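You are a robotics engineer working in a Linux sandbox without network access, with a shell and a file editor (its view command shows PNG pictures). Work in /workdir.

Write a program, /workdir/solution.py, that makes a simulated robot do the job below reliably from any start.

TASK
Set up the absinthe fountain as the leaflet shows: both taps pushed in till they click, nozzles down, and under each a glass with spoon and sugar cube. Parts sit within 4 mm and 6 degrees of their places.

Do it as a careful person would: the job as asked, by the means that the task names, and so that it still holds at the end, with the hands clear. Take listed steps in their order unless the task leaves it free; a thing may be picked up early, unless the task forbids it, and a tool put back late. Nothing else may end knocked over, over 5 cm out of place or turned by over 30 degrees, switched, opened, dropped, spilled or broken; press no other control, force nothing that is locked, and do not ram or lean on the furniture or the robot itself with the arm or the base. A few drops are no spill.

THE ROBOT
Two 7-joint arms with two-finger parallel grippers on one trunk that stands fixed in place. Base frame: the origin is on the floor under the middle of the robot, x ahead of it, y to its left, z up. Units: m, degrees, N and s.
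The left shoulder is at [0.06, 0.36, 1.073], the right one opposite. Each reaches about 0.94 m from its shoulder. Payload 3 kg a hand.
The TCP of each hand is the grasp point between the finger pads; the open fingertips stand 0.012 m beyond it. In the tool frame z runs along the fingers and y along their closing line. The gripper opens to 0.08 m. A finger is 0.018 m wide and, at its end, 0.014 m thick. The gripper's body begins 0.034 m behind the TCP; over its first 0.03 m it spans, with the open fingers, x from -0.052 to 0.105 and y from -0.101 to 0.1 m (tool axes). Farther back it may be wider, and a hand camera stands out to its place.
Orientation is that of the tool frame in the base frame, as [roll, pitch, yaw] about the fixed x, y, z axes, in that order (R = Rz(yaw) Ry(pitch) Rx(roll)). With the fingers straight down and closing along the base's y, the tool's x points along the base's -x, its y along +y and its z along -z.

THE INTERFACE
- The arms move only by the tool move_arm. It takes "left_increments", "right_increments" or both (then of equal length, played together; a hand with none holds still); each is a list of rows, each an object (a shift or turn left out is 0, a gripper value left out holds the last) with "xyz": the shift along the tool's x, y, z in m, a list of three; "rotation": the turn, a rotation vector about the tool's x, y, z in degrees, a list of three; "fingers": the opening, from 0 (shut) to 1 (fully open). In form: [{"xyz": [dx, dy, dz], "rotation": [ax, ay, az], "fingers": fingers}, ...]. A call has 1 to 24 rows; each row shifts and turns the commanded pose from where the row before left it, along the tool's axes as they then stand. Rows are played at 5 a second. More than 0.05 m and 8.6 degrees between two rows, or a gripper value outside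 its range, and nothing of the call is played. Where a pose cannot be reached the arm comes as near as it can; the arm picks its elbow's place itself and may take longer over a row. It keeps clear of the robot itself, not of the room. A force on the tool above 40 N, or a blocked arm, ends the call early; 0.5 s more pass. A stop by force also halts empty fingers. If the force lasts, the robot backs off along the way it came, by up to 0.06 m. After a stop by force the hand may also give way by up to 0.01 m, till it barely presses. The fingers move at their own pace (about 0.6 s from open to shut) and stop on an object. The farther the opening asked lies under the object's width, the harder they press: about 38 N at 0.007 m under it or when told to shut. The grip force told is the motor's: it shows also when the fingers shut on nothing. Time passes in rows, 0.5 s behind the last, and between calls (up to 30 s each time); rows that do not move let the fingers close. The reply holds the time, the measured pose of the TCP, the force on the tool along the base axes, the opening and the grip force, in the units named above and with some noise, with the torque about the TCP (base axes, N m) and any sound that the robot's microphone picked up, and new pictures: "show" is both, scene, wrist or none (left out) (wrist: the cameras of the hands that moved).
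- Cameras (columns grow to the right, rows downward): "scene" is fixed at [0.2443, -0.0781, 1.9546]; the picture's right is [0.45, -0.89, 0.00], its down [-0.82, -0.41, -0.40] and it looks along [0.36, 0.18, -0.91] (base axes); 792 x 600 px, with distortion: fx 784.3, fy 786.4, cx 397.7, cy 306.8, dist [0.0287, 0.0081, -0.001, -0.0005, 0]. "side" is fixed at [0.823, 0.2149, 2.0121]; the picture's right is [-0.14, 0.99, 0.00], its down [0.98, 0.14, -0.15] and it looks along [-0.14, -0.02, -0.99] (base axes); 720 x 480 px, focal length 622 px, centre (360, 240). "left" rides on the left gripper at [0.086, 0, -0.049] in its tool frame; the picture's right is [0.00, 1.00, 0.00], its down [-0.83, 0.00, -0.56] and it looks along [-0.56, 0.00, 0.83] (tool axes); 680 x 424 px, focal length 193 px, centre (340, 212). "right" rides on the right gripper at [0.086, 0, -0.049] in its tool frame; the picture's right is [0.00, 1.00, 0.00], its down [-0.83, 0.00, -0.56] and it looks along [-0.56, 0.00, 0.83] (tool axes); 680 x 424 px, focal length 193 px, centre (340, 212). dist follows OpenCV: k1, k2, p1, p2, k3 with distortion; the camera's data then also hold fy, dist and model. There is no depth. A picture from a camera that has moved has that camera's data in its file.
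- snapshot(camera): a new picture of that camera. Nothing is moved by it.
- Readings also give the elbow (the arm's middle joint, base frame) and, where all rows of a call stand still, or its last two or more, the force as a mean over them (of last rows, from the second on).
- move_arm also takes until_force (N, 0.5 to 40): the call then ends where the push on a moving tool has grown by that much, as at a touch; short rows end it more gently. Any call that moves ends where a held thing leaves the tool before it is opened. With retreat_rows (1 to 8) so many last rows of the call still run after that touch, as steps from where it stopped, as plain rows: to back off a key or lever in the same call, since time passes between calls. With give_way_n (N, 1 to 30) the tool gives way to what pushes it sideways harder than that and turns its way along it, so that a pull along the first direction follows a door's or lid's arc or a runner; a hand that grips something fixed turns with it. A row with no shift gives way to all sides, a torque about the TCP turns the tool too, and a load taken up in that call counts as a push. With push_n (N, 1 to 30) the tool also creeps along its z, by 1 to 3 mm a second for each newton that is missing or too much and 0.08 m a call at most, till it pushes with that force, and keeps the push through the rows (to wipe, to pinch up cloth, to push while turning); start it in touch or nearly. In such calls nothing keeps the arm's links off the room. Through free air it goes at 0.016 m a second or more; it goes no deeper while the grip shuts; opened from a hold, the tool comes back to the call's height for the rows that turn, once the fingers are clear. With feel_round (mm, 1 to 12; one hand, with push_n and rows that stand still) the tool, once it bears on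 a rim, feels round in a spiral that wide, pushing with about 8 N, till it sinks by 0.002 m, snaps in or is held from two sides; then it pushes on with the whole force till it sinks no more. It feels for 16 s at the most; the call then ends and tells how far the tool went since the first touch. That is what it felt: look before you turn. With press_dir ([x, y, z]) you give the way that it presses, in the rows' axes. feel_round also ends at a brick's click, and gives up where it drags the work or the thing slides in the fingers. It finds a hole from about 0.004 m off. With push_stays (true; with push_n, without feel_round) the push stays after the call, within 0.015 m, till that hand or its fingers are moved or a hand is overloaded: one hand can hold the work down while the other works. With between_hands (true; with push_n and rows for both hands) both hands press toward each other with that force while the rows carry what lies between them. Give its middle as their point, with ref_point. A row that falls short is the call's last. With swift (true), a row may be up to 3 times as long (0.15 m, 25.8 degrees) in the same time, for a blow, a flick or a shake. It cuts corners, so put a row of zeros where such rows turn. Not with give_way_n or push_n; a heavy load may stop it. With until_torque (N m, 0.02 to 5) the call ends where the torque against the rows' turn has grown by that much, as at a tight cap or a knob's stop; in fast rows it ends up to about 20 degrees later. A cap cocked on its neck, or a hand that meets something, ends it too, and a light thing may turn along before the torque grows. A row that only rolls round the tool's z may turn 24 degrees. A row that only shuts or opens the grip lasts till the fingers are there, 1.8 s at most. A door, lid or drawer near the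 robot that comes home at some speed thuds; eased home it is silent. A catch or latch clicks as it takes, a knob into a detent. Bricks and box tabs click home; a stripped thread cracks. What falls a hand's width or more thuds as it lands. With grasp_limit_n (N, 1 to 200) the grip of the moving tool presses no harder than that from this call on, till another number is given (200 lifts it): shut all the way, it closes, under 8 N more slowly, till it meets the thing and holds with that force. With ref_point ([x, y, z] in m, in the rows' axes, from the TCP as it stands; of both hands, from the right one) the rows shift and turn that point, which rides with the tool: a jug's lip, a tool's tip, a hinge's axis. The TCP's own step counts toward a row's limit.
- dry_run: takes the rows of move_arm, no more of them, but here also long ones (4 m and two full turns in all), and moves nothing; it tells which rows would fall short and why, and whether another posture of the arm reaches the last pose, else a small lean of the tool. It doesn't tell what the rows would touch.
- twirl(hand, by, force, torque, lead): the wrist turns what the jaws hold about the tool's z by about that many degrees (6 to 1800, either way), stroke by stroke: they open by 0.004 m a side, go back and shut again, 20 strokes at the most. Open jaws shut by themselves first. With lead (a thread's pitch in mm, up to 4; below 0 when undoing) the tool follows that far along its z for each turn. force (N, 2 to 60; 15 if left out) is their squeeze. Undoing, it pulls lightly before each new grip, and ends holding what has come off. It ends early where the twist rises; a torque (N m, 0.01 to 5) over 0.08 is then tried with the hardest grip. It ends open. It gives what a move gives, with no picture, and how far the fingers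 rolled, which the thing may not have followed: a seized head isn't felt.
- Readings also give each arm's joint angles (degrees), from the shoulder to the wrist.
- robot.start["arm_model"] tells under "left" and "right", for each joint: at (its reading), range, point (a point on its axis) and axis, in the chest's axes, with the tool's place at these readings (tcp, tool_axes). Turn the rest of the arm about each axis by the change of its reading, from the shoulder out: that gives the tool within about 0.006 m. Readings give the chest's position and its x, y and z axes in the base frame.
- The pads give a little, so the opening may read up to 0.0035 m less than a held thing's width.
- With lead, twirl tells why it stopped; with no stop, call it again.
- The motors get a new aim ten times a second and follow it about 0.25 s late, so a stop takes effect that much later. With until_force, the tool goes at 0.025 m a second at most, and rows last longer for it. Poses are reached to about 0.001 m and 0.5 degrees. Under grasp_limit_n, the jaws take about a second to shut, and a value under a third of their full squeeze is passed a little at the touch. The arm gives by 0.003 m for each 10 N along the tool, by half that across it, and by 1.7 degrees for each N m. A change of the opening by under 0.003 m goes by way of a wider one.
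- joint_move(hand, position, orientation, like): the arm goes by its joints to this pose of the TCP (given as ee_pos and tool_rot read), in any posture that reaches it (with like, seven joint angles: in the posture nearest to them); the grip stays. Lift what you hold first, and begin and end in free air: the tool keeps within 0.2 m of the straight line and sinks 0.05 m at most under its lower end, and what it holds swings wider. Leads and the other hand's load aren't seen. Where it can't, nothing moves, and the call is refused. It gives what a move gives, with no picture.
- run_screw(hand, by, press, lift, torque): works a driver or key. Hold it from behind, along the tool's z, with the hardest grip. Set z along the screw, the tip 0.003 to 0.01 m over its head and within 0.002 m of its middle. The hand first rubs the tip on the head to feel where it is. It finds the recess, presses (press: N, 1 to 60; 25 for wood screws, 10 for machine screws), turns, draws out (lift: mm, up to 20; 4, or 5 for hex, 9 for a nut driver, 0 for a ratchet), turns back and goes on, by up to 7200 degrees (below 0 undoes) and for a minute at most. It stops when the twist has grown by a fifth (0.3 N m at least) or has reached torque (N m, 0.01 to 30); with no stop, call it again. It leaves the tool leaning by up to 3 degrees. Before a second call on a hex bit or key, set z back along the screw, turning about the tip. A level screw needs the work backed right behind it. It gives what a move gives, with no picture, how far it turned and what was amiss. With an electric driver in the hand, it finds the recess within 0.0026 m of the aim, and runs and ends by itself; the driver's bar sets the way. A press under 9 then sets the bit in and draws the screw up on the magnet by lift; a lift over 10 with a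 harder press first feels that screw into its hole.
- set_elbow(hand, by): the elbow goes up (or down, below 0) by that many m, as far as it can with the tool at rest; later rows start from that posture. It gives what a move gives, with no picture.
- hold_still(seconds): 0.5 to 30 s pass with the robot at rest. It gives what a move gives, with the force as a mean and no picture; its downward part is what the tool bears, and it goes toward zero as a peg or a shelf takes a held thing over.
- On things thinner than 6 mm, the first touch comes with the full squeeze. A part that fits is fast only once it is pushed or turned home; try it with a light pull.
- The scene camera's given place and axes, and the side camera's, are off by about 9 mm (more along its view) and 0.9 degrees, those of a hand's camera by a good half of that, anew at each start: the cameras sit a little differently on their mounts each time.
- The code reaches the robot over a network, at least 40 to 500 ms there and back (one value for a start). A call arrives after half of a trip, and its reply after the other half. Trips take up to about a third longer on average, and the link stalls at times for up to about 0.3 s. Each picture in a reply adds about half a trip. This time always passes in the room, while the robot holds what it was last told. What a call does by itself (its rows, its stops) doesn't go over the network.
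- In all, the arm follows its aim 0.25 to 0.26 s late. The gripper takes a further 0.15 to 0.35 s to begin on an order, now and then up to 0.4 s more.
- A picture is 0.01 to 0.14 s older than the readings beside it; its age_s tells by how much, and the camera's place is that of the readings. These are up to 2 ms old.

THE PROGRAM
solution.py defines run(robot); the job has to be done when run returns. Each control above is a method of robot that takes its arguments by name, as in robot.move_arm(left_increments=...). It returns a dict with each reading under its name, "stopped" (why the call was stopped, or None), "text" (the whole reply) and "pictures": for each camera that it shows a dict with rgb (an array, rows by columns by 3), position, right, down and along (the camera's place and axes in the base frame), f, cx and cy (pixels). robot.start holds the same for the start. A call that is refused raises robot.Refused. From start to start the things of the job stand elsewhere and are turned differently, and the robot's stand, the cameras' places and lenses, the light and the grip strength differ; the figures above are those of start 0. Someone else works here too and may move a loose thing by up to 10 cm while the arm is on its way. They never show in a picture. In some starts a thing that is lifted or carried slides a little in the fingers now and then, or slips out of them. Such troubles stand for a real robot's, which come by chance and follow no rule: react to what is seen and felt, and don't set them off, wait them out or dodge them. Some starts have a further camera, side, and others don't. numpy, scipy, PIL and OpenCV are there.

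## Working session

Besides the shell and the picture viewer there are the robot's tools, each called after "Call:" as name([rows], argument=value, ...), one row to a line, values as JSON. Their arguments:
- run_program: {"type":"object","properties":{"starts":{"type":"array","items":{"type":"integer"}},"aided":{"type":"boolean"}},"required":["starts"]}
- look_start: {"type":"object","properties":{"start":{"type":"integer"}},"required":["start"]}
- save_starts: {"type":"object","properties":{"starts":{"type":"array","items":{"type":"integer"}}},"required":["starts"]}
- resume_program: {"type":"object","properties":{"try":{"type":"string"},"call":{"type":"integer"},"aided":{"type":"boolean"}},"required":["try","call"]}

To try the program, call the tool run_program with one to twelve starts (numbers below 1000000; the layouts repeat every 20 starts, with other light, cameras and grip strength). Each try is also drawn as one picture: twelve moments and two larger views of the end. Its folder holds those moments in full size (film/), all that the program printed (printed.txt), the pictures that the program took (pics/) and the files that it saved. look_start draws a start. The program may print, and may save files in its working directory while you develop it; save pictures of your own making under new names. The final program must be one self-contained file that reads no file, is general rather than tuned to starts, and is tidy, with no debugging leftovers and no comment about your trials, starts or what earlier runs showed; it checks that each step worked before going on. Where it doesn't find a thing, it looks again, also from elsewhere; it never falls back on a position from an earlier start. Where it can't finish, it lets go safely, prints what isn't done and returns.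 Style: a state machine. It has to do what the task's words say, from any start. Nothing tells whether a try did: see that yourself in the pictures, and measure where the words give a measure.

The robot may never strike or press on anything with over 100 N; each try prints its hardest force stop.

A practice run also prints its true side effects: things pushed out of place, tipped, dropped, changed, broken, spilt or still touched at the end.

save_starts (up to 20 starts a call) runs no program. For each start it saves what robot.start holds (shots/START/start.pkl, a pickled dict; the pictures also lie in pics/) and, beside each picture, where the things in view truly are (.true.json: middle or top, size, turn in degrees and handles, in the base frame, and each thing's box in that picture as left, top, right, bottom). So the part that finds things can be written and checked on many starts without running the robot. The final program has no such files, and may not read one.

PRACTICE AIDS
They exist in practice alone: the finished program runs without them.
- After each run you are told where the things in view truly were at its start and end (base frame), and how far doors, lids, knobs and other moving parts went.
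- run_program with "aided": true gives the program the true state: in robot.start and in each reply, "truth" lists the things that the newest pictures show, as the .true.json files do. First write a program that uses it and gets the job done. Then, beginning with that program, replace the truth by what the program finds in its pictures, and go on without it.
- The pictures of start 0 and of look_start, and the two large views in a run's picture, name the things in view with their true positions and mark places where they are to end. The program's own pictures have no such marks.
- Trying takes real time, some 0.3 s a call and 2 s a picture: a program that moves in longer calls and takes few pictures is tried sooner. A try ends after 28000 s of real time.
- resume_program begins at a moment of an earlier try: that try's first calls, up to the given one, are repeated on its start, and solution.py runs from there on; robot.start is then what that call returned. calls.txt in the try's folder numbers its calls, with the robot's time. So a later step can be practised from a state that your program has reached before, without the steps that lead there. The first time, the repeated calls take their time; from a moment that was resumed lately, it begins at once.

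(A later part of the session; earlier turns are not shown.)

```bash
cd /workdir && cat src/h_job.py
```

```text
# ---------------------------------------------------------------- the job

SURVEY = {
    "left": [((0.55, 0.30, 1.05), 0, 0), ((0.62, 0.33, 1.00), -40, 15), ((0.66, 0.12, 0.98), -20, -10),
             ((0.72, 0.15, 1.00), 80, 0), ((0.76, 0.22, 0.98), 0, 25), ((0.80, 0.34, 1.00), 30, 0),
             ((0.66, 0.36, 1.00), 55, 10)],
    "right": [((0.55, -0.20, 1.05), 0, 0), ((0.62, -0.25, 1.00), 40, 15), ((0.68, 0.00, 0.98), 20, -10),
              ((0.72, -0.05, 1.00), -80, 0), ((0.76, -0.08, 0.98), 0, 25), ((0.82, -0.20, 0.98), -20, 0),
              ((0.66, -0.26, 0.96), -30, 0)]}
PARK = {"left": tool_pose((0.42, 0.33, 1.08)), "right": tool_pose((0.42, -0.35, 1.08))}
INVENTORY = [BASE, TAP_BLOCK, DISH, GLOBE, STEM, BASKET, GLASS, GLASS, TAP, TAP,
             SPOON, SPOON, SPOON_REST, LID, CUBE, CUBE]
FIXTURES = (TAP_BLOCK, DISH, SPOON_REST)
SQUEEZE = {GLASS: 20, CUBE: 20}                            # N; the others take the full grip
SEATING_FORCE = {BASE: 12, SPOON: 2, CUBE: 2}              # N; 4 for the others
CLICK_FORCE = 7
TOPS = {GLASS: (16,), LID: (17, 26), TAP: (16, 26),        # mm; heights on which they may land
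        SPOON: (18, 26, 115), CUBE: (17, 26, 117)}
BLOCKED_AT = {STEM: 8, GLOBE: 7, BASKET: 8, LID: 4}        # mm short of its place at which a part has not gone in
FEELERS = [(0, 0), (0, 1), (1, 0), (-1, 0), (0, -1), (1, 1), (-1, 1), (-1, -1), (1, -1),
           (0, 2), (2, 0), (-2, 0), (0, -2)]
GOOD_FIT = {GLOBE: (2.3, 1.4), CUBE: (2.3, 5), TAP: (6, 3.6)}      # mm and degrees; (2.3, 3.6) for the others
WORST_FIT = 1.65                                           # times that is the limit of the task
MOST_SETBACKS, MOST_MOVES, MOST_INSPECTIONS = 14, 45, 3

State = Enum("State", "SURVEY FIND PLAN_NEXT APPROACH LOOK SEARCH GRIP CARRY AIM SEAT PUSH_HOME RELEASE CHECK "
                      "RECOVER INSPECT FINISH DONE")


def misfit(part, frame):
    """How far a part is from a pose, in multiples of a good fit."""
    return max(np.divide(gap(part.frame, frame), GOOD_FIT.get(part.kind, (2.3, 3.6))) / (MM, 1))


class Job:
    """The state machine. Each state is the method of its name, which gives the next state."""

    def __init__(self, robot):
        readings = dict(robot.start)
        self.hands = {name: Hand(robot, name, readings) for name in HANDS}
        self.steps, self.parts, self.views = leaflet_steps(), [], []
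        self.rest, self.room, self.planner = {}, None, None
        self.plan, self.trail, self.gripped_view, self.parting_views = None, [], None, []
        self.sought, self.askew, self.vouched = [], [], None
        self.surveys = self.moves = self.setbacks = self.inspections = 0

    def run(self):
        state = State.SURVEY
        while state is not State.DONE:
            try:
                state = getattr(self, state.name.lower())()
            except (Setback, self.hands["left"].robot.Refused) as setback:
                print(f"Setback in {state.name}: {setback}.")
                self.setbacks += 1
                if state is State.FINISH:
                    state = State.DONE
                else:
                    state = State.RECOVER if self.plan and self.setbacks <= MOST_SETBACKS else State.FINISH
        undone = [step.name for step in self.steps if not step.part or step in self.askew]
        print(f"Not done: {', '.join(undone)}." if undone else "The fountain is set up.")

    # ------------------------------------------------------------ helpers

    @property
    def hand(self):
        return self.hands[self.plan.hand]

    def others(self, part):
        return [other for other in self.parts if other is not part]

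    def obstacles(self, hand):
        other, = (other for other in self.hands.values() if other is not hand)
        return Obstacles(self.room, self.others(hand.load), other.balls())

    def travel(self, hand, posture):
        """Take an empty hand to a posture, with the other one out of the way."""
        for other in self.hands.values():
            if other is not hand:
                self.park(other)
        self.go(hand, posture)

    def go(self, hand, posture):
        path = hand.arm.joint_path(hand.joints, posture, hand_balls(hand.width), self.obstacles(hand))
        if path is None:
            raise Setback(f"no free way for the {hand.name} arm")
        for joints in path:
            hand.take_posture(joints)

    def park(self, hand):
        if gap(hand.tool, PARK[hand.name])[0] > 0.04:
            self.go(hand, self.rest[hand.name])

    def look_at(self, point, count):
        """Pictures of a point from several sides."""
        views = []
        for name, posture in viewpoints(self.planner, point, count):
            self.travel(self.hands[name], posture)
            views.append(self.hands[name].look())
        return views

    def look_round(self, part, count):
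        """A picture from where the hand is, and some from those poses nearby that show most of a part."""
        hand, start = self.hand, self.hand.tool
        views = [hand.look()]
        for tool in vantages(hand, views[0], part, self.obstacles(hand))[:count]:
            hand.move(tool, stride=0.012)
            views.append(hand.look())
            hand.move(start, stride=0.012)
        return views

    def measure(self, part, views, shift, turn):
        """Correct the pose of a part by the views; tells whether they show it there."""
        kind, others = part.kind, self.others(part)
        mounted = not part.toppled and part.position[2] > self.room.table + (0.1 if kind is TAP else 0.01)
        freedom = level_moves(kind, part.frame, shift, turn)
        if mounted and kind is STEM:                        # its key sets its turn
            freedom = freedom[:2]
        if mounted and kind is TAP:                         # it can only roll in its socket
            freedom[2] = np.r_[0, 0, 0, 12 * part.frame[:3, 0]]
        frame, match = fit(kind, part.frame, views, others, freedom)
        if mounted and kind is GLASS and not part.placed:   # its foot may have caught on the ring
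            tilted, tilted_match = fit(kind, part.frame, views, others, all_moves(kind, part.frame, shift, 5))
            if tilted_match > match + 0.05:
                frame, match = tilted, tilted_match
        if match > kind.plausible:
            part.frame = frame
        return match > kind.plausible

    def verify(self, part, frame, views, limit):
        """The misfit of a part at a pose, after a second look if it seems over the limit; None if it is not there."""
        if self.measure(part, views, 4, 6) and misfit(part, frame) < limit:
            return misfit(part, frame)
        part.frame = frame
        return misfit(part, frame) if self.measure(part, views + self.look_at(part.position, 3), 7, 12) else None

    def relocate(self, part, views, low, high):
        """Look for a part anywhere between two corners; the base takes along what stands on it."""
        load = [other for other in self.parts if other is part or part.placed and other.placed]
        rest = [other for other in self.parts if other not in load and other not in self.sought]
        found = best_part(part.kind, views, rest, self.room.table, low, high, fallen=True, tops=TOPS.get(part.kind, ()))
        if found:
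            change = found.frame @ inverse(part.frame)
            for other in load:
                other.frame = change @ other.frame
        return bool(found)

    def reopen(self, part):
        """Count the step of a part, and all that rest on it, as not done; gives their parts."""
        freed = []
        for step in self.steps:
            if step.part and (step.part is part or step.host and not step.host.part):
                freed.append(step.part)
                step.part.placed, step.part = False, None
        return freed

    def take_hold(self, tool):
        """Shut the fingers at about the tool pose of the planned grasp."""
        hand, part = self.hand, self.plan.part
        hand.set_fingers(0, grasp_limit_n=SQUEEZE.get(part.kind, 200))
        self.check_grip()
        missed = inverse(hand.tool) @ tool
        tilt = Rotation.from_matrix(missed[:3, :3]).as_rotvec(degrees=True)[1]
        hand.load, hand.held = part, pose(missed[:3, 3] * (1, 0, 1), (0, tilt, 0)) @ inverse(self.plan.grasp.frame)

    def holds(self):
        width = self.plan.grasp.width
        return max(width - 5 * MM, 2 * MM) < self.hand.width < width + 3 * MM

    def check_grip(self):
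        if not self.holds():
            raise Setback(f"the {self.plan.part.kind.name} is not in the fingers")

    def follow_slide(self, views):
        """Allow for how the held part has slid since it was gripped. A cube is checked once it lies."""
        self.check_grip()
        if self.plan.part.kind is not CUBE and not self.plan.grasp.swings:
            self.hand.held = held_pose(self.gripped_view, views)

    def aimed(self, shift=(0, 0, 0)):
        """The tool's pose at which the held part is at its target, shifted."""
        return self.hand.bearing(shifted(self.plan.target, shift))

    def lower(self, tool):
        """Lower the held part until it bears; gives how far the tool stays above a pose."""
        hand, kind = self.hand, self.plan.part.kind
        hand.feel(raised(tool, -5 * MM), SEATING_FORCE.get(kind, 4), MM if kind in (SPOON, CUBE) else 1.5 * MM)
        return hand.tool[2, 3] - tool[2, 3]

    def press(self, tool):
        """Push the held tap along its axis to a little beyond a pose; tells whether it clicked."""
        self.hand.sounds.clear()
        self.hand.feel(shifted(tool, 9 * MM * self.plan.target[:3, 0]), CLICK_FORCE, MM)
        self.check_grip()
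        return any("snap" in sound or "click" in sound for sound in self.hand.sounds)

    def let_go(self):
        """Open the fingers and draw back. A white cube on a bright spoon shows best while the hand still shades it."""
        hand = self.hand
        hand.load = None
        hand.set_fingers(self.plan.grasp.release)
        self.parting_views = [hand.look()] if self.plan.part.kind is CUBE else []
        hand.move(*way_out(hand.tool)[1:], stride=0.01)

    def put_back(self):
        """Carry the held part back along its way, and set it down where it came from."""
        hand, origin, hover, path = self.hand, self.plan.origin, self.plan.lifted, dense(self.trail)
        nearest = int(np.argmin(np.linalg.norm(path[:, :3, 3] - (hand.tool @ hand.held)[:3, 3], axis=1)))
        back = [frame for frame in path[:nearest + 1][::-1] if gap(frame, origin)[0] > gap(hover, origin)[0]]
        hand.move(*map(hand.bearing, back + [hover]), stride=0.018)
        self.follow_slide([hand.look()])
        hand.settle(hand.bearing(hover))
        self.lower(hand.bearing(origin))
        self.plan.part.frame = origin
        self.let_go()

    # ------------------------------------------------------------ states

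    def survey(self):
        """Take pictures all over the table, calibrate the cameras by them and measure the room."""
        for name in reversed(HANDS):
            self.hands[name].move(PARK[name], stride=0.04)
            self.rest.setdefault(name, self.hands[name].joints)
        shift = np.array([-0.02, 0.025 * (-1) ** self.surveys, 0.01]) * min(self.surveys, 1)
        for name, hand in self.hands.items():
            for position, azimuth, lean in SURVEY[name]:
                hand.move(tool_pose(position + shift, azimuth, lean), stride=0.04)
                self.views.append(hand.look())
            hand.take_posture(self.rest[name])
        self.surveys += 1
        self.views = self.views[-20:]
        corrections, cloud = calibrate(self.views)
        for name, hand in self.hands.items():
            hand.correction = corrections[name]
        self.room = measure_room(self.views, cloud)
        return State.FIND

    def find(self):
        self.parts, missing = [], []
        for kind in INVENTORY:
            part = (kind is SPOON_REST and rest_under_spoons(self.views, self.parts, self.room.table)
                    or best_part(kind, self.views, self.parts, self.room.table, *self.room.corners()))
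            if part:
                self.parts.append(part)
            elif kind not in FIXTURES or self.surveys == 1:
                missing.append(kind.name)
        if missing:
            print(f"Not found: {', '.join(missing)}.")
            return State.SURVEY if self.surveys < 3 else State.FINISH
        self.views = []
        self.planner = Planner({name: hand.arm for name, hand in self.hands.items()},
                               {name: hand.balls() for name, hand in self.hands.items()},
                               self.room, self.parts, self.steps)
        return State.PLAN_NEXT

    def plan_next(self):
        if self.sought:
            return State.SEARCH
        first, base = self.steps[0], self.planner.base
        if not self.steps[1].part:
            base.placed = self.planner.base_stands_well()
            first.part = base if base.placed else None
        if not self.planner.due():
            return State.INSPECT
        self.moves += 1
        plan = self.planner.next_move() if self.moves <= MOST_MOVES else None
        if not plan:
            print(f"No way found to set the {self.planner.due()[0].name}.")
            return State.FINISH
        self.plan = plan
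        return State.APPROACH

    def approach(self):
        self.hand.set_fingers(self.plan.grasp.opening)
        self.travel(self.hand, self.plan.posture)
        self.hand.settle(raised(self.plan.grasp.tool(self.plan.part), LOOK_HEIGHT), MM)
        return State.LOOK

    def look(self):
        part = self.plan.part
        if self.measure(part, self.look_round(part, 1), 5, 10):
            return State.GRIP
        print(f"The {part.kind.name} is no longer where it was.")
        self.sought.append(part)
        return State.SEARCH

    def search(self):
        """Look for a part round where it was, and then all over the table."""
        part, (low, high) = self.sought[0], self.room.corners()
        point = np.r_[part.position[:2], self.room.table]
        views = self.look_at(point, 3)
        near = [other for other in self.parts if (other.kind is BASE or not other.placed) and other not in self.sought
                and np.linalg.norm(other.position[:2] - point[:2]) < 0.15]
        for other in [other for other in near if not self.measure(other, views, 3, 4)]:
            self.relocate(other, views, other.position[:2] - 0.13, other.position[:2] + 0.13)
        found = False
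        if part.placed and part.kind is not BASE:
            found = self.measure(part, self.look_at(part.position, 3), 5, 8)
            self.sought += [] if found else self.reopen(part)[1:]
        if not found and not self.relocate(part, views, point[:2] - 0.15, point[:2] + 0.15):
            rows = low[0] + 0.1, high[0] - 0.12
            for y, x in itertools.product(np.linspace(low[1] + 0.12, high[1] - 0.15, 5), rows):
                views += self.look_at(np.array([x, y, self.room.table]), 1)
            if not self.relocate(part, views, low, high):
                print(f"The {part.kind.name} was not found again.")
                return State.FINISH
        self.vouched = self.sought.pop(0)
        return State.PLAN_NEXT

    def grip(self):
        hand, plan = self.hand, self.plan
        tool = plan.grasp.tool(plan.part)
        hand.settle(raised(tool, LOOK_HEIGHT - 0.015), MM)
        deepest = raised(tool, -plan.grasp.probe)
        if not hand.feel(deepest, 4, 0.005):
            hand.settle(deepest)
        elif gap(hand.tool, tool)[0] < (7 if plan.makeshift else 4) * MM:
            hand.move(raised(hand.tool, (0.3 if plan.makeshift else 0.7) * MM))
        else:
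            raise Setback(f"the fingers met something on the way to the {plan.part.kind.name}")
        self.take_hold(tool)
        plan.origin, plan.lifted = plan.grasp.start(plan.part), plan.grasp.lifted(plan.part)
        self.trail, self.gripped_view = [plan.origin], hand.look()
        return State.CARRY

    def carry(self):
        hand, plan = self.hand, self.plan
        self.trail += [plan.lifted, *plan.route, shifted(plan.target, plan.goal.hover)]
        hand.move(hand.bearing(self.trail[1]), stride=0.008)
        self.check_grip()
        hand.move(*map(hand.bearing, self.trail[2:]), stride=0.008 if plan.part.kind is BASE else 0.018)
        self.check_grip()
        return State.AIM

    def aim(self):
        """Measure what is to bear the part, and how the part sits in the fingers."""
        plan, step = self.plan, self.plan.goal.step
        if not step or not step.host:
            self.follow_slide([self.hand.look()])
            return State.SEAT
        host, known = step.host.part, step.host.part.frame
        views = self.look_round(host, 2 if step.kind is TAP else 1)
        self.follow_slide(views)
        if not self.measure(host, views, 3, 3) and host is not self.vouched:
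            self.sought.append(host)
            raise Setback(f"the {step.host.name} is not seen where it was")
        if step.loose and gap(known, host.frame)[0] < 3 * MM:
            host.frame = known
        plan.goal = step.goal(self.planner.base.frame)
        return State.PUSH_HOME if step.kind is TAP else State.SEAT

    def seat(self):
        """Lower the part into its place; where it does not go in, feel round for the way."""
        hand, plan = self.hand, self.plan
        limit = BLOCKED_AT.get(plan.part.kind, 8) * MM if plan.goal.step or plan.part.kind is TAP else np.inf
        for x, y in FEELERS:
            shift = np.array([x, y, 0]) * 1.6 * MM
            hand.settle(self.aimed(plan.goal.hover + shift))
            short = self.lower(self.aimed(shift))
            self.check_grip()
            if short < limit:
                return State.RELEASE
            hand.move(raised(hand.tool, 8 * MM), stride=0.004)
            self.follow_slide([hand.look()])
        raise Setback(f"the {plan.part.kind.name} did not go in")

    def push_home(self):
        """Push the tap in until it clicks; where it sticks, try again a little to one side.

        The click locks its roll, so a last look at the socket's mouth makes sure that the nozzle points down.
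        """
        hand, axes = self.hand, self.plan.target[:3, :3]
        for y, z in FEELERS:
            shift = axes @ (0, y, z) * 2 * MM
            before = shift - 0.014 * axes[:, 0]
            hand.settle(self.aimed(before), 0.2 * MM)
            self.follow_slide([hand.look()])
            hand.settle(self.aimed(before))
            if self.press(self.aimed(shift)):
                return State.RELEASE
            hand.move(self.aimed(before), stride=0.002)
        raise Setback("the tap did not click")

    def release(self):
        self.plan.part.frame = self.plan.goal.frame if self.plan.goal.step else self.plan.target
        self.let_go()
        return State.CHECK

    def check(self):
        """See that the part has come to rest in its place; the first tries are judged more strictly."""
        part, step = self.plan.part, self.plan.goal.step
        limit = min(1 + 0.2 * step.tries, WORST_FIT) if step and step.host else np.inf
        off = self.verify(part, part.frame, self.parting_views + self.look_round(part, 1), limit)
        if off is None:
            print(f"The {part.kind.name} is not seen where it was put.")
            self.sought.append(part)
        elif off >= limit and part.kind is not TAP:
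            print(f"The {step.name} does not sit true.")
            step.tries += 1
            self.vouched = step.host.part
        elif step:
            step.part, part.placed = part, True
            self.askew += [step] if step.host and off >= WORST_FIT else []
        return State.PLAN_NEXT

    def recover(self):
        """Set down what the hand still holds, or draw it back from what it has lost."""
        hand, plan = self.hand, self.plan
        self.planner.failed.append((plan.hand, plan.grasp))
        hand.call("hold_still", seconds=1)
        if hand.load and hand.width > max(plan.grasp.width - 5 * MM, 2 * MM):
            self.put_back()
        elif hand.load or plan.part.distance(hand.tool[None, :3, 3])[0] < 0.02:
            lost, hand.load = hand.load, None
            hand.set_fingers(hand.width + 0.012 if lost else plan.grasp.opening)
            point = (hand.tool @ hand.held)[:3, 3]
            hand.move(raised(hand.tool @ pose((0, 0, -0.02)), 0.03), stride=0.01)
            if lost and np.linalg.norm(point[:2] - plan.target[:2, 3]) < 0.015:
                return State.RELEASE
            if lost:
                lost.frame = upright((*point[:2], self.room.table))
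                self.sought.append(lost)
        return State.PLAN_NEXT

    def inspect(self):
        """Look over what only lies loose, from both sides; what is no longer in its place is done again."""
        self.inspections += 1
        base, limit = self.planner.base.frame, min(1.2 + 0.2 * self.inspections, WORST_FIT)
        cubes = [step.part for step in self.steps if step.kind is CUBE]
        views = [view for cube in cubes for view in self.look_at(cube.position + (0, 0, 0.03), 2)]
        for step in [step for step in self.steps if step.loose]:
            off = self.verify(step.part, step.goal(base).frame, views, limit)
            if off is None or off >= limit or misfit(step.part, step.ideal(base)) >= WORST_FIT:
                print(f"The {step.name} is no longer in its place.")
                freed = self.reopen(step.part)
                self.sought += freed if off is None else []
                return State.PLAN_NEXT if self.inspections < MOST_INSPECTIONS else State.FINISH
        return State.FINISH

    def finish(self):
        for hand in self.hands.values():
            if hand.load:
                self.put_back()
            if self.planner:
                self.park(hand)
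        return State.DONE


def run(robot):
    Job(robot).run()
```

```bash
cd /workdir && cat src/b_parts.py src/e_arm.py
```

```text
# ---------------------------------------------------------------- shapes of the parts

def lathe(profile, x=0.0, sides=40):
    """Corners of a solid turned about a vertical axis, from (radius, height) pairs."""
    angles = np.linspace(0, 2 * np.pi, sides, endpoint=False)
    return np.array([(x + r * np.cos(a), r * np.sin(a), z) for r, z in profile for a in angles])


def spindle(profile, z=0.0, sides=24):
    """The same about a level axis along x, from (radius, x) pairs."""
    return lathe(profile, sides=sides)[:, [2, 1, 0]] + (0, 0, z)


def block(layers, x=0.0, y=0.0, corner=0.0):
    """Corners of a stack of rectangles, from (half length, half width, height) layers."""
    arc = np.linspace(0, np.pi / 2, 9 if corner else 1)
    return np.array([(x + sx * (a - corner + corner * np.cos(t)), y + sy * (b - corner + corner * np.sin(t)), z)
                     for a, b, z in layers for t in arc for sx in (-1, 1) for sy in (-1, 1)])


def slab(half_length, half_width, height, corners):
    """Corners of a slab whose two ends are rounded by different radii."""
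    layers = [(half_length, half_width, 0), (half_length, half_width, height)]
    first, second = (block(layers, corner=corner) for corner in corners)
    return np.vstack([first[first[:, 0] < 0], second[second[:, 0] > 0]])


def plate(outline, thickness):
    """Corners of a flat piece that is symmetric about the x axis."""
    return np.array([(x, side * y, z) for x, y in outline for side in (-1, 1) for z in (0, thickness)])


class Piece:
    """A convex piece with sample points along its edges.

    Its weight says how well those edges show; with none it only hides what is behind it.
    """

    def __init__(self, corners, weight=1.0, hides=True):
        corners = np.unique(corners.round(6), axis=0) * MM
        hull = ConvexHull(corners)
        self.corners, self.hides = corners, hides
        self.planes = np.unique(hull.equations.round(6), axis=0)
        self.middle = corners.mean(0)
        self.reach = np.linalg.norm(corners - self.middle, axis=1).max()
        rows = []
        for face, k in itertools.product(range(len(hull.simplices)), range(3)):
            other = hull.neighbors[face, k]
            normals = hull.equations[[face, other], :3]
            if other < face or normals[0] @ normals[1] > 0.9999 or not weight:
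                continue
            start, end = corners[np.delete(hull.simplices[face], k)]
            length = np.linalg.norm(end - start)
            count = int(np.ceil(length / (1.6 * MM)))
            for share in (np.arange(count) + 0.5) / count:
                rows.append(np.r_[start + share * (end - start), (end - start) / count, normals.ravel(), weight])
        self.samples = np.array(rows).reshape(-1, 13)

    def covers(self, points, eye, margin):
        """Which of the points lie behind this piece, grown by the margin, for an eye."""
        sight = unit(points - eye)
        near = np.linalg.norm(np.cross(sight, self.middle - eye), axis=1) < self.reach + margin
        outside = points[near] @ self.planes[:, :3].T + self.planes[:, 3] - margin
        slope = (eye - points[near]) @ self.planes[:, :3].T
        crossing = -outside / np.where(np.abs(slope) < 1e-9, 1e-9, slope)
        enter = np.where(slope < 0, crossing, 0).max(1, initial=0)
        leave = np.where(slope >= 0, crossing, 1).min(1, initial=1)
        near[near] = enter < leave
        return near


def hoop(radius, z, x=0.0, weight=1.0):
    """Edge samples of a level circle that shows from every side."""
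    count = int(2 * np.pi * radius / 1.6)
    points = lathe([(radius, z)], x, count) * MM
    steps = (np.roll(points, -1, 0) - np.roll(points, 1, 0)) / 2
    return np.c_[points, steps, np.tile((0, 0, 1, 0, 0, -1, weight), (count, 1))]


def bead(radius, z, half_width, half_height, x=0.0, weight=1.0):
    """Edge samples of a level ring with an oval section, which shows only its outline."""
    found = []
    for angle in np.radians(np.arange(0, 360, 30)):
        samples = hoop(radius + half_width * np.cos(angle), z + half_height * np.sin(angle), x, weight)
        outward = unit(np.cross(samples[:, 3:6], (0, 0, 1)))
        for columns, face in ((slice(6, 9), angle - np.pi / 12), (slice(9, 12), angle + np.pi / 12)):
            samples[:, columns] = unit(outward * np.cos(face) / half_width + (0, 0, np.sin(face) / half_height))
        found.append(samples)
    return np.vstack(found)


@dataclass(eq=False)
class Kind:
    """What all parts of one kind share.

    period:  the turn after which it looks the same (0 for a round part)
    guises:  into how many turns that are hard to tell apart the period divides
    stands:  the heights over the table at which its origin may be found
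    level:   the height of the level edges by which it is searched for
    convincing: the score from which a find is believed
    plausible:  the match from which it is taken to be where it was expected
    tint:    the colour that it has at its marks
    falls:   the (tilt, turn about its own axis) pairs at which it may lie after a fall
    bulk:    (x, half length, half width, corner radius, bottom, top) prisms to keep clear of
    """
    name: str
    pieces: list
    period: float
    level: float
    bulk: list
    hoops: list = field(default_factory=list)
    tint: str = ""
    marks: list = field(default_factory=list)
    stands: tuple = (0,)
    guises: int = 1
    convincing: float = 0.24
    plausible: float = 0.17
    falls: list = field(default_factory=list)

    def __post_init__(self):
        self.samples = np.vstack([piece.samples for piece in self.pieces] + self.hoops)
        self.corners = np.vstack([piece.corners for piece in self.pieces] + [ring[::40, :3] for ring in self.hoops])
        self.marks = np.array(self.marks) * MM
        self.middle = (self.corners.min(0) + self.corners.max(0)) / 2
        self.reach = np.linalg.norm(self.corners - self.middle, axis=1).max()

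    def resting(self, tilt, turn):
        """Its pose when it lies on the level zero, turned about its own axis and then tilted toward x."""
        frame = pose(turn=(0, tilt, 0)) @ upright((0, 0, 0), turn)
        return raised(frame, -self.lowest(frame))

    def lowest(self, frame):
        return carry(frame, self.samples[:, :3])[:, 2].min()

    def covers(self, points, eye, margin):
        hidden = np.zeros(len(points), bool)
        for piece in self.pieces:
            if piece.hides:
                hidden[~hidden] = piece.covers(points[~hidden], eye, margin)
        return hidden

    def outline(self, eye):
        """Points, steps along the edge and weights of the edges that an eye sees."""
        points, first, second = self.samples[:, :3], self.samples[:, 6:9], self.samples[:, 9:12]
        faces_first = np.einsum("ij,ij->i", eye - points, first) > 0
        faces_second = np.einsum("ij,ij->i", eye - points, second) > 0
        rim = faces_first != faces_second
        crease = faces_first & faces_second & (np.einsum("ij,ij->i", first, second) < 0.65)
        shown = np.flatnonzero(rim | crease)
        shown = shown[~self.covers(points[shown], eye, -0.3 * MM)]
        return points[shown], self.samples[shown, 3:6], self.samples[shown, 12] * np.where(rim[shown], 1, 0.5)


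def prism_distance(points, half_x, half_y, corner, bottom, top):
    dx, dy = np.abs(points[..., 0]) - half_x + corner, np.abs(points[..., 1]) - half_y + corner
    flat = np.hypot(np.maximum(dx, 0), np.maximum(dy, 0)) + np.minimum(np.maximum(dx, dy), 0) - corner
    dz = np.maximum(bottom - points[..., 2], points[..., 2] - top)
    return np.hypot(np.maximum(flat, 0), np.maximum(dz, 0)) + np.minimum(np.maximum(flat, dz), 0)


def column(radius, bottom, top, x=0.0):
    return x, radius, radius, radius, bottom, top


RING = 97.0         # from the middle of the base to a glass, and to the nozzle above it
SOCKET_HEIGHT = 58.6

BASE = Kind(
    "base",
    [Piece(slab(145, 65, 16, (32, 50)), 0.4), Piece(block([(11.5, 7, 16), (11.5, 7, 35), (9, 4.5, 40)]))],
    period=360, guises=2, convincing=0.29, level=16, bulk=[(0, 145, 65, 32, 0, 18), (0, 12, 7, 0, 16, 40)],
    hoops=[hoop(radius, 18, x) for radius in (30.5, 34) for x in (-RING, RING)],
    tint="green", marks=[(x, y, 16) for x in (-120, -45, 45, 120) for y in (-45, 45)])
STEM = Kind(
    "stem",
    [Piece(lathe([(27, 0), (18, 28), (9, 37)])), Piece(lathe([(9, 37), (8.5, 111)])),
     Piece(lathe([(9, 70), (12, 77), (9, 84)])), Piece(lathe([(8.5, 111), (20, 122), (20, 125)])),
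     Piece(block([(11, 6.5, 125), (11, 6.5, 142), (9.5, 5, 145)]), 2)],
    period=180, guises=9, level=125,
    bulk=[column(27, 0, 35), column(12, 35, 112), column(20, 112, 125), (0, 11, 7, 0, 125, 145)],
    tint="brass", marks=[(0, 0, 137)], falls=[(93, 0)])
GLOBE = Kind(
    "globe",
    [Piece(lathe([(26, 0), (21.8, 24.8)]), 0.5),
     Piece(lathe([(21.8, 24.8), (44.8, 37), (50, 46), (50, 86.8), (42.4, 103.2), (27.8, 123)]), 0.4, hides=False),
     Piece(lathe([(29, 125), (29, 135.4)]))]
    + [Piece(spindle([(9, side * 50.8), (9, side * 65.2)], 57), 4) for side in (-1, 1)],
    period=180, guises=9, level=135,
    bulk=[column(26, 0, 26), column(42, 26, 36), column(50, 36, 102), column(41, 102, 115), column(30, 115, 135),
          (0, 66, 9, 0, 48, 66)],
    tint="brass", marks=[(side * 58, 0, SOCKET_HEIGHT) for side in (-1, 1)], falls=[(62, 90), (90, 90)])
BASKET = Kind(
    "basket",
    [Piece(lathe([(19, 0), (24, 7), (24, 65)])), Piece(lathe([(28.5, 65), (28.5, 77)]))],
    period=0, level=77, bulk=[column(24, 0, 65), column(29, 65, 77)], hoops=[hoop(22.5, 77)],
    tint="pale", marks=[(x, y, 40) for x, y in ((-12, 0), (12, 0), (0, -12), (0, 12))], falls=[(86, 0)])
LID = Kind(
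    "lid",
    [Piece(lathe([(20, 0), (21, 7)]), 0.5), Piece(lathe([(30, 7), (30, 10), (18, 16), (4, 19)])),
     Piece(lathe([(4, 19), (4, 26)])), Piece(lathe([(5, 26), (8.5, 29), (8.5, 38), (4.5, 43)]), 2)],
    period=0, level=10, bulk=[column(21, 0, 7), column(30, 7, 14), column(18, 14, 19), column(9, 19, 43)],
    tint="brass", marks=[(0, 0, 34)], falls=[(125, 0)])
GLASS = Kind(
    "glass",
    [Piece(lathe([(14.5, 50), (28.2, 94)]), 0.8), Piece(lathe([(12, 24), (18.7, 31.5), (18.7, 42), (14.5, 50)]), 0.5)],
    period=0, level=96, plausible=0.12,
    bulk=[column(27, 0, 5), column(20, 5, 62), column(25, 62, 80), column(30, 80, 99)],
    hoops=[bead(28.5, 96, 1.8, 2.2), bead(26, 3.5, 1.3, 2)],
    tint="green", marks=lathe([(28.5, 97), (26, 4)], sides=12), falls=[(88, 0), (11, 0)])
SPOON = Kind(
    "spoon",
    [Piece(plate([(46, 0), (28, 12.5), (8, 17.5), (-18, 17), (-40, 4)], 2)),
     Piece(plate([(-28, 4), (-97, 5), (-102, 0)], 2))],
    period=360, level=2, stands=(17, 0), convincing=0.38, plausible=0.22,
    bulk=[(2, 44, 18, 17, 0, 2), (-70, 32, 5, 0, 0, 2)],
    tint="pale", marks=[(x, 0, 2) for x in (-78, -53, -21, -1, 19)], falls=[(tilt, 0) for tilt in (-12, -6, 6, 12)])
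CUBE = Kind(
    "cube", [Piece(block([(7.8, 7.8, 0.4), (7.8, 7.8, 16)]))],
    period=90, level=16, stands=(0, 4), convincing=0.38, bulk=[(0, 8, 8, 0, 0, 16)], tint="pale", marks=[(0, 0, 12)])
TAP = Kind(
    "tap",
    [Piece(lathe([(7.5, -9), (7.5, 9.25)], sides=24)),
     Piece(block([(2.5, 5, 12), (2.5, 11.5, 20.75), (2.5, 11.5, 29.25)]), 1.5),
     Piece(spindle([(8.5, 8.5), (8.5, 30.5)], sides=6)),
     Piece(spindle([(4.6, 31.5), (4.6, 40.5), (3, 43.5)])),
     Piece(lathe([(3.2, -28.5), (3.2, -10)], sides=24))],
    period=360, level=4, stands=(36,),
    bulk=[column(8, -10, 11), (0, 3, 12, 0, 11, 29), (19, 12.5, 7, 0, -8, 8), (37, 6.5, 5, 0, -5, 5),
          column(4, -30, -10)],
    tint="brass", marks=[(x, 0, 0) for x in (0, 12, 24, 36)] + [(0, 0, -15), (0, 0, -25)],
    falls=[(tilt, turn) for tilt, step in ((30, 60), (56, 30), (82, 30), (120, 30), (147, 45))
           for turn in range(0, 360, step)])
TAP_BLOCK = Kind(
    "tap block", [Piece(block([(85, 32, 0), (85, 32, 26)]))],
    period=180, level=26, convincing=0.37, bulk=[(0, 85, 32, 0, 0, 26)],
    tint="wood", marks=[(x, y, 26) for x in (-75, -20, 20, 75) for y in (-22, 22)])
SPOON_REST = Kind(
    "spoon rest",
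    [Piece(block([(55, 40, 0), (55, 40, 4)]))] + [Piece(block([(55, 4, 4), (55, 4, 17)], y=y)) for y in (-34, 34)],
    period=180, level=17, bulk=[(0, 55, 40, 0, 0, 17)],
    tint="wood", marks=[(x, y, 10) for x in (-8, 8) for y in (-34, -15, 15, 34)])
DISH = Kind(
    "dish", [Piece(block([(62.5, 32.5, 0), (62.5, 32.5, 9)], corner=10), hides=False)],
    period=180, level=9, bulk=[(0, 63, 33, 0, 0, 11)],
    tint="dark", marks=[(x, y, 5) for x in (-45, 0, 45) for y in (-18, 18)])

FINGER = Kind(
    "finger",
    [Piece(block([(9, 7, -9), (9, 7, 12)], y=7), 0),
     Piece(np.vstack([block([(9, 6, -5)], y=9), block([(11, 9, -34)], y=18)]), 0)],
    period=360, level=0, bulk=[])


@dataclass(eq=False)
class Part:
    kind: Kind
    frame: np.ndarray
    placed: bool = False

    @property
    def position(self):
        return self.frame[:3, 3]

    @property
    def toppled(self):
        return tilt_of(self.frame) > 20

    def distance(self, points):
        """How far points are outside its bulk."""
        local = (points - self.position) @ self.frame[:3, :3] / MM
        x, *shapes = np.array(self.kind.bulk, float).T[..., None]
        return prism_distance(local - x[..., None] * (1, 0, 0), *shapes).min(0) * MM


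# ---------------------------------------------------------------- the arms and what they must keep clear of

def balls(radius, xs, ys, zs):
    return [(x * MM, y * MM, z * MM, radius * MM) for x in xs for y in ys for z in zs]


HAND_BALLS = np.array(
    balls(9, (-12, 12), np.linspace(-90, 90, 11), (-42,)) + balls(23, (0,), np.linspace(-81, 81, 9), (-57,))
    + balls(29, (0,), np.linspace(-76, 76, 7), (-82,)) + balls(16, (-40,), (-10, 10), (-59, -78))
    + balls(22, (97,), (0,), (-66,)) + balls(12, (68,), (0,), (-78,)) + balls(12, (45,), (0,), (-88,))
    + balls(50, (0,), (0,), (-135, -175)) + balls(32, (0,), (-65, 65), (-122,)) + balls(58, (0,), (0,), (-220,)))


def hand_balls(opening):
    """Balls (x, y, z, radius) that fill a hand, in its tool frame."""
    half = opening / MM / 2
    fingers = (balls(7, (-3, 3), (-half - 7, half + 7), (4, -4)) + balls(11, (0,), (-half - 15, half + 15), (-16, -27)))
    return np.vstack([HAND_BALLS, fingers])


@cache
def skin(kind):
    """Small balls over the surface of a part."""
    points = kind.samples[:, :3]
    _, chosen = np.unique(np.rint(points / 0.014), axis=0, return_index=True)
    return np.c_[points[chosen], np.full(len(chosen), 4 * MM)]


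def posed(frames, local_balls):
    """The balls at each of an array of poses."""
    centres = local_balls[..., :3] @ np.swapaxes(frames[..., :3, :3], -1, -2) + frames[..., None, :3, 3]
    return np.concatenate([centres, np.broadcast_to(local_balls[..., 3:], centres.shape[:-1] + (1,))], -1)


@dataclass
class Room:
    """The table's height and edges, the wall along its left edge, and the leaflet, whose foot counts as its back."""
    table: float
    front: float
    back: float
    right: float
    wall: float
    leaflet: np.ndarray

    def corners(self):
        return np.array([self.front - 0.02, self.right]), np.array([self.back + 0.1, self.wall])


class Obstacles:
    FAR = 0.03

    def __init__(self, room, parts, other_balls=()):
        self.room, self.parts, self.other_balls = room, list(parts), other_balls

    def without(self, *parts):
        return Obstacles(self.room, [part for part in self.parts if part not in parts], self.other_balls)

    def without_table(self):
        return Obstacles(replace(self.room, table=0), self.parts, self.other_balls)

    def including(self, *parts):
        return Obstacles(self.room, self.parts + list(parts), self.other_balls)

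    def clearance(self, all_balls):
        """The least free space round each set of balls, up to FAR. Higher up, fittings may stand out from the wall."""
        points, radii = all_balls[..., :3].reshape(-1, 3), all_balls[..., 3].ravel()
        room = self.room
        free = np.minimum(np.hypot(np.maximum(room.front - points[:, 0], 0), np.maximum(points[:, 2] - room.table, 0)),
                          room.wall - points[:, 1] - np.clip(0.12 * (points[:, 2] - room.table - 0.25), 0, 0.012))
        free = np.minimum(free, prism_distance(carry(inverse(room.leaflet), points), 0.16, 0.222, 0, -0.1, 0.008))
        squares = np.einsum("ij,ij->i", points, points)

        def distances(centre):
            return np.sqrt(np.abs(squares - points @ (2 * centre) + centre @ centre))

        for part in self.parts:
            near = np.flatnonzero(distances(carry(part.frame, part.kind.middle)) - radii < part.kind.reach + self.FAR)
            if len(near):
                free[near] = np.minimum(free[near], part.distance(points[near]))
        if len(self.other_balls):
            centres, sizes = self.other_balls[:, :3], self.other_balls[:, 3] + 0.01
            near = np.flatnonzero(((points > centres.min(0) - 0.18) & (points < centres.max(0) + 0.18)).all(1))
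            free[near] = np.minimum(free[near], (cdist(points[near], centres) - sizes).min(1))
        return np.minimum((free - radii).reshape(all_balls.shape[:-1]).min(-1), self.FAR)


class Arm:
    """Kinematics of one arm, for many postures at once. Joint angles are in degrees."""

    ELBOW, STRAIGHTEST = 3, 36.0
    SEEDS = np.array([(-0.6 * swivel, 30, swivel, 100, 0, 50, roll)
                      for swivel in (-50, 0, 50) for roll in (-160, -45, 70)], float)

    def __init__(self, model, chest):
        self.at = np.array(model["at"])
        self.low, self.high = np.array(model["range"], float).T
        self.low[self.ELBOW] = self.STRAIGHTEST
        self.points = carry(chest, np.array(model["point"]))
        self.axes = unit(np.array(model["axis"])) @ chest[:3, :3].T
        self.crosses = np.cross(np.eye(3), self.axes[:, None])
        self.tool = chest @ pose(model["tcp"])
        self.tool[:3, :3] = chest[:3, :3] @ Rotation.from_matrix(np.transpose(model["tool_axes"])).as_matrix()
        self.shoulder, elbow, wrist = self.points[[0, 3, 5]]
        self.span = np.linalg.norm(elbow - self.shoulder) + np.linalg.norm(wrist - elbow)
        self.wrist = carry(inverse(self.tool), wrist)

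    def forward(self, joints):
        """Tool poses, and the points and axes of the joints."""
        turn, shift = np.tile(np.eye(3), (len(joints), 1, 1)), np.zeros((len(joints), 3))
        points, axes = [], []
        for point, axis, cross, angle in zip(self.points, self.axes, self.crosses, np.radians(joints - self.at).T):
            points.append(turn @ point + shift)
            axes.append(turn @ axis)
            angle = angle[:, None, None]
            turn = turn @ (np.eye(3) + np.sin(angle) * cross + (1 - np.cos(angle)) * (cross @ cross))
            shift = points[-1] - turn @ point
        tools = np.tile(np.eye(4), (len(joints), 1, 1))
        tools[:, :3, :3], tools[:, :3, 3] = turn, shift
        return tools @ self.tool, np.stack(points, 1), np.stack(axes, 1)

    def spare_reach(self, tools):
        """How much farther the arm could stretch at these tool poses."""
        offset = tools[..., :3, 3] + self.wrist[2] * tools[..., :3, 2] - self.shoulder
        along = np.einsum("...i,...i", offset, tools[..., :3, 2])
        across = np.sqrt(np.einsum("...i,...i", offset, offset) - along ** 2)
        return self.span - np.hypot(along, across - np.hypot(*self.wrist[:2]))

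    def step(self, joints, goals, damping):
        """One least-motion step toward the goals, and how far off they were."""
        tools, points, axes = self.forward(joints)
        turn = Rotation.from_matrix(goals[:, :3, :3] @ tools[:, :3, :3].transpose(0, 2, 1)).as_rotvec()
        error = np.c_[goals[:, :3, 3] - tools[:, :3, 3], 0.2 * turn]
        columns = np.concatenate([np.cross(axes, tools[:, None, :3, 3] - points), 0.2 * axes], 2)
        normal = columns.transpose(0, 2, 1) @ columns + damping * np.eye(6)
        change = np.degrees(columns @ np.linalg.solve(normal, error[..., None]))[..., 0]
        change *= 25 / np.maximum(np.abs(change).max(1, keepdims=True), 25)
        return np.clip(joints + change, self.low, self.high), np.linalg.norm(error, axis=1)

    def postures(self, goals):
        """Several postures for each goal, and which of them reach it."""
        joints, goals = np.tile(self.SEEDS, (len(goals), 1)), np.repeat(goals, len(self.SEEDS), 0)
        for damping in [3e-3] * 10 + [3e-4] * 6 + [1e-5] * 5:
            joints, error = self.step(joints, goals, damping)
        reached = (error < 0.5 * MM) & (self.leeway(joints) > 2)
        return joints.reshape(-1, len(self.SEEDS), 7), reached.reshape(-1, len(self.SEEDS))

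    def follow(self, joints, path):
        """The postures that the arm takes along a path of tool poses, and whether it gets through."""
        history, through = [], np.ones(len(joints), bool)
        for goal in path:
            before = joints
            for _ in range(3):
                joints, error = self.step(joints, np.broadcast_to(goal, (len(joints), 4, 4)), 1e-5)
            through &= (error < MM) & (np.abs(joints - before).max(1) < 16) & (self.leeway(joints) > 1)
            history.append(joints)
        return np.stack(history, 1), through

    def leeway(self, joints):
        return np.minimum(joints - self.low, self.high - joints).min(-1)

    def link_balls(self, joints):
        """Balls that fill the arm from the elbow to the wrist."""
        _, points, axes = self.forward(joints.reshape(-1, 7))
        elbow, wrist = points[:, 3], points[:, 5]
        found = [(wrist, 0.062)] + [(elbow + share * (wrist - elbow), 0.075) for share in (0.25, 0.5)]
        for side in (-1, 1):
            found += [(elbow + side * 0.05 * axes[:, 3], 0.075), (wrist + side * 0.07 * axes[:, 5], 0.055),
                      (wrist + 0.25 * (elbow - wrist) + side * 0.07 * axes[:, 5], 0.055)]
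        result = np.stack([np.c_[centres, np.full(len(centres), radius)] for centres, radius in found], 1)
        return result.reshape(joints.shape[:-1] + result.shape[1:])

    def all_balls(self, joints, local_balls):
        return np.concatenate([self.link_balls(joints), posed(self.forward(joints)[0], local_balls)], 1)

    def joint_path(self, start, goal, local_balls, obstacles):
        """Postures that lead from one to another in straight, free joint moves; None if none is found."""
        def clearance(joints):
            return obstacles.clearance(self.all_balls(joints, local_balls))

        ends = np.array([start, goal])
        at_ends = clearance(ends)

        def free(first, second):
            line = np.linspace(first, second, int(np.abs(second - first).max() / 1.5) + 2)
            from_ends = np.abs(line[:, None] - ends).max(2)
            wanted = np.minimum((at_ends - 2 * MM + 0.8 * MM * from_ends).min(1), 0.022)
            return (clearance(line) >= wanted).all()

        if free(start, goal):
            return [goal]
        random = np.random.default_rng(0)
        trees = [[[start]], [[goal]]]
        for attempt in range(400):
            grown, other = trees[attempt % 2], trees[1 - attempt % 2]
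            branch = grown[random.integers(len(grown))]
            draw_back = random.random() * np.array([0, -35, 0, 10, 0, 0, 0])
            node = np.clip(branch[-1] + draw_back + random.normal(0, 12, 7), self.low + 4, self.high - 4)
            if not free(branch[-1], node):
                continue
            grown.append(branch + [node])
            nearest = min(other, key=lambda chain: np.abs(chain[-1] - node).sum())
            if free(node, nearest[-1]):
                chain = (grown[-1] + nearest[::-1])[::1 - 2 * (attempt % 2)]
                path, index = [], 0
                while index < len(chain) - 1:
                    index = next((k for k in range(len(chain) - 1, index + 1, -1) if free(chain[index], chain[k])),
                                 index + 1)
                    path.append(chain[index])
                return path
        return None


def dense(waypoints, stride=0.025, turn=7.0):
    """Poses along straight lines through the waypoints."""
    path = [waypoints[0]]
    for first, second in zip(waypoints, waypoints[1:]):
        distance, angle = gap(first, second)
        count = int(np.ceil(max(distance / stride, angle / turn) - 1e-6))
        if count:
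            path.extend(between(first, second, count))
```

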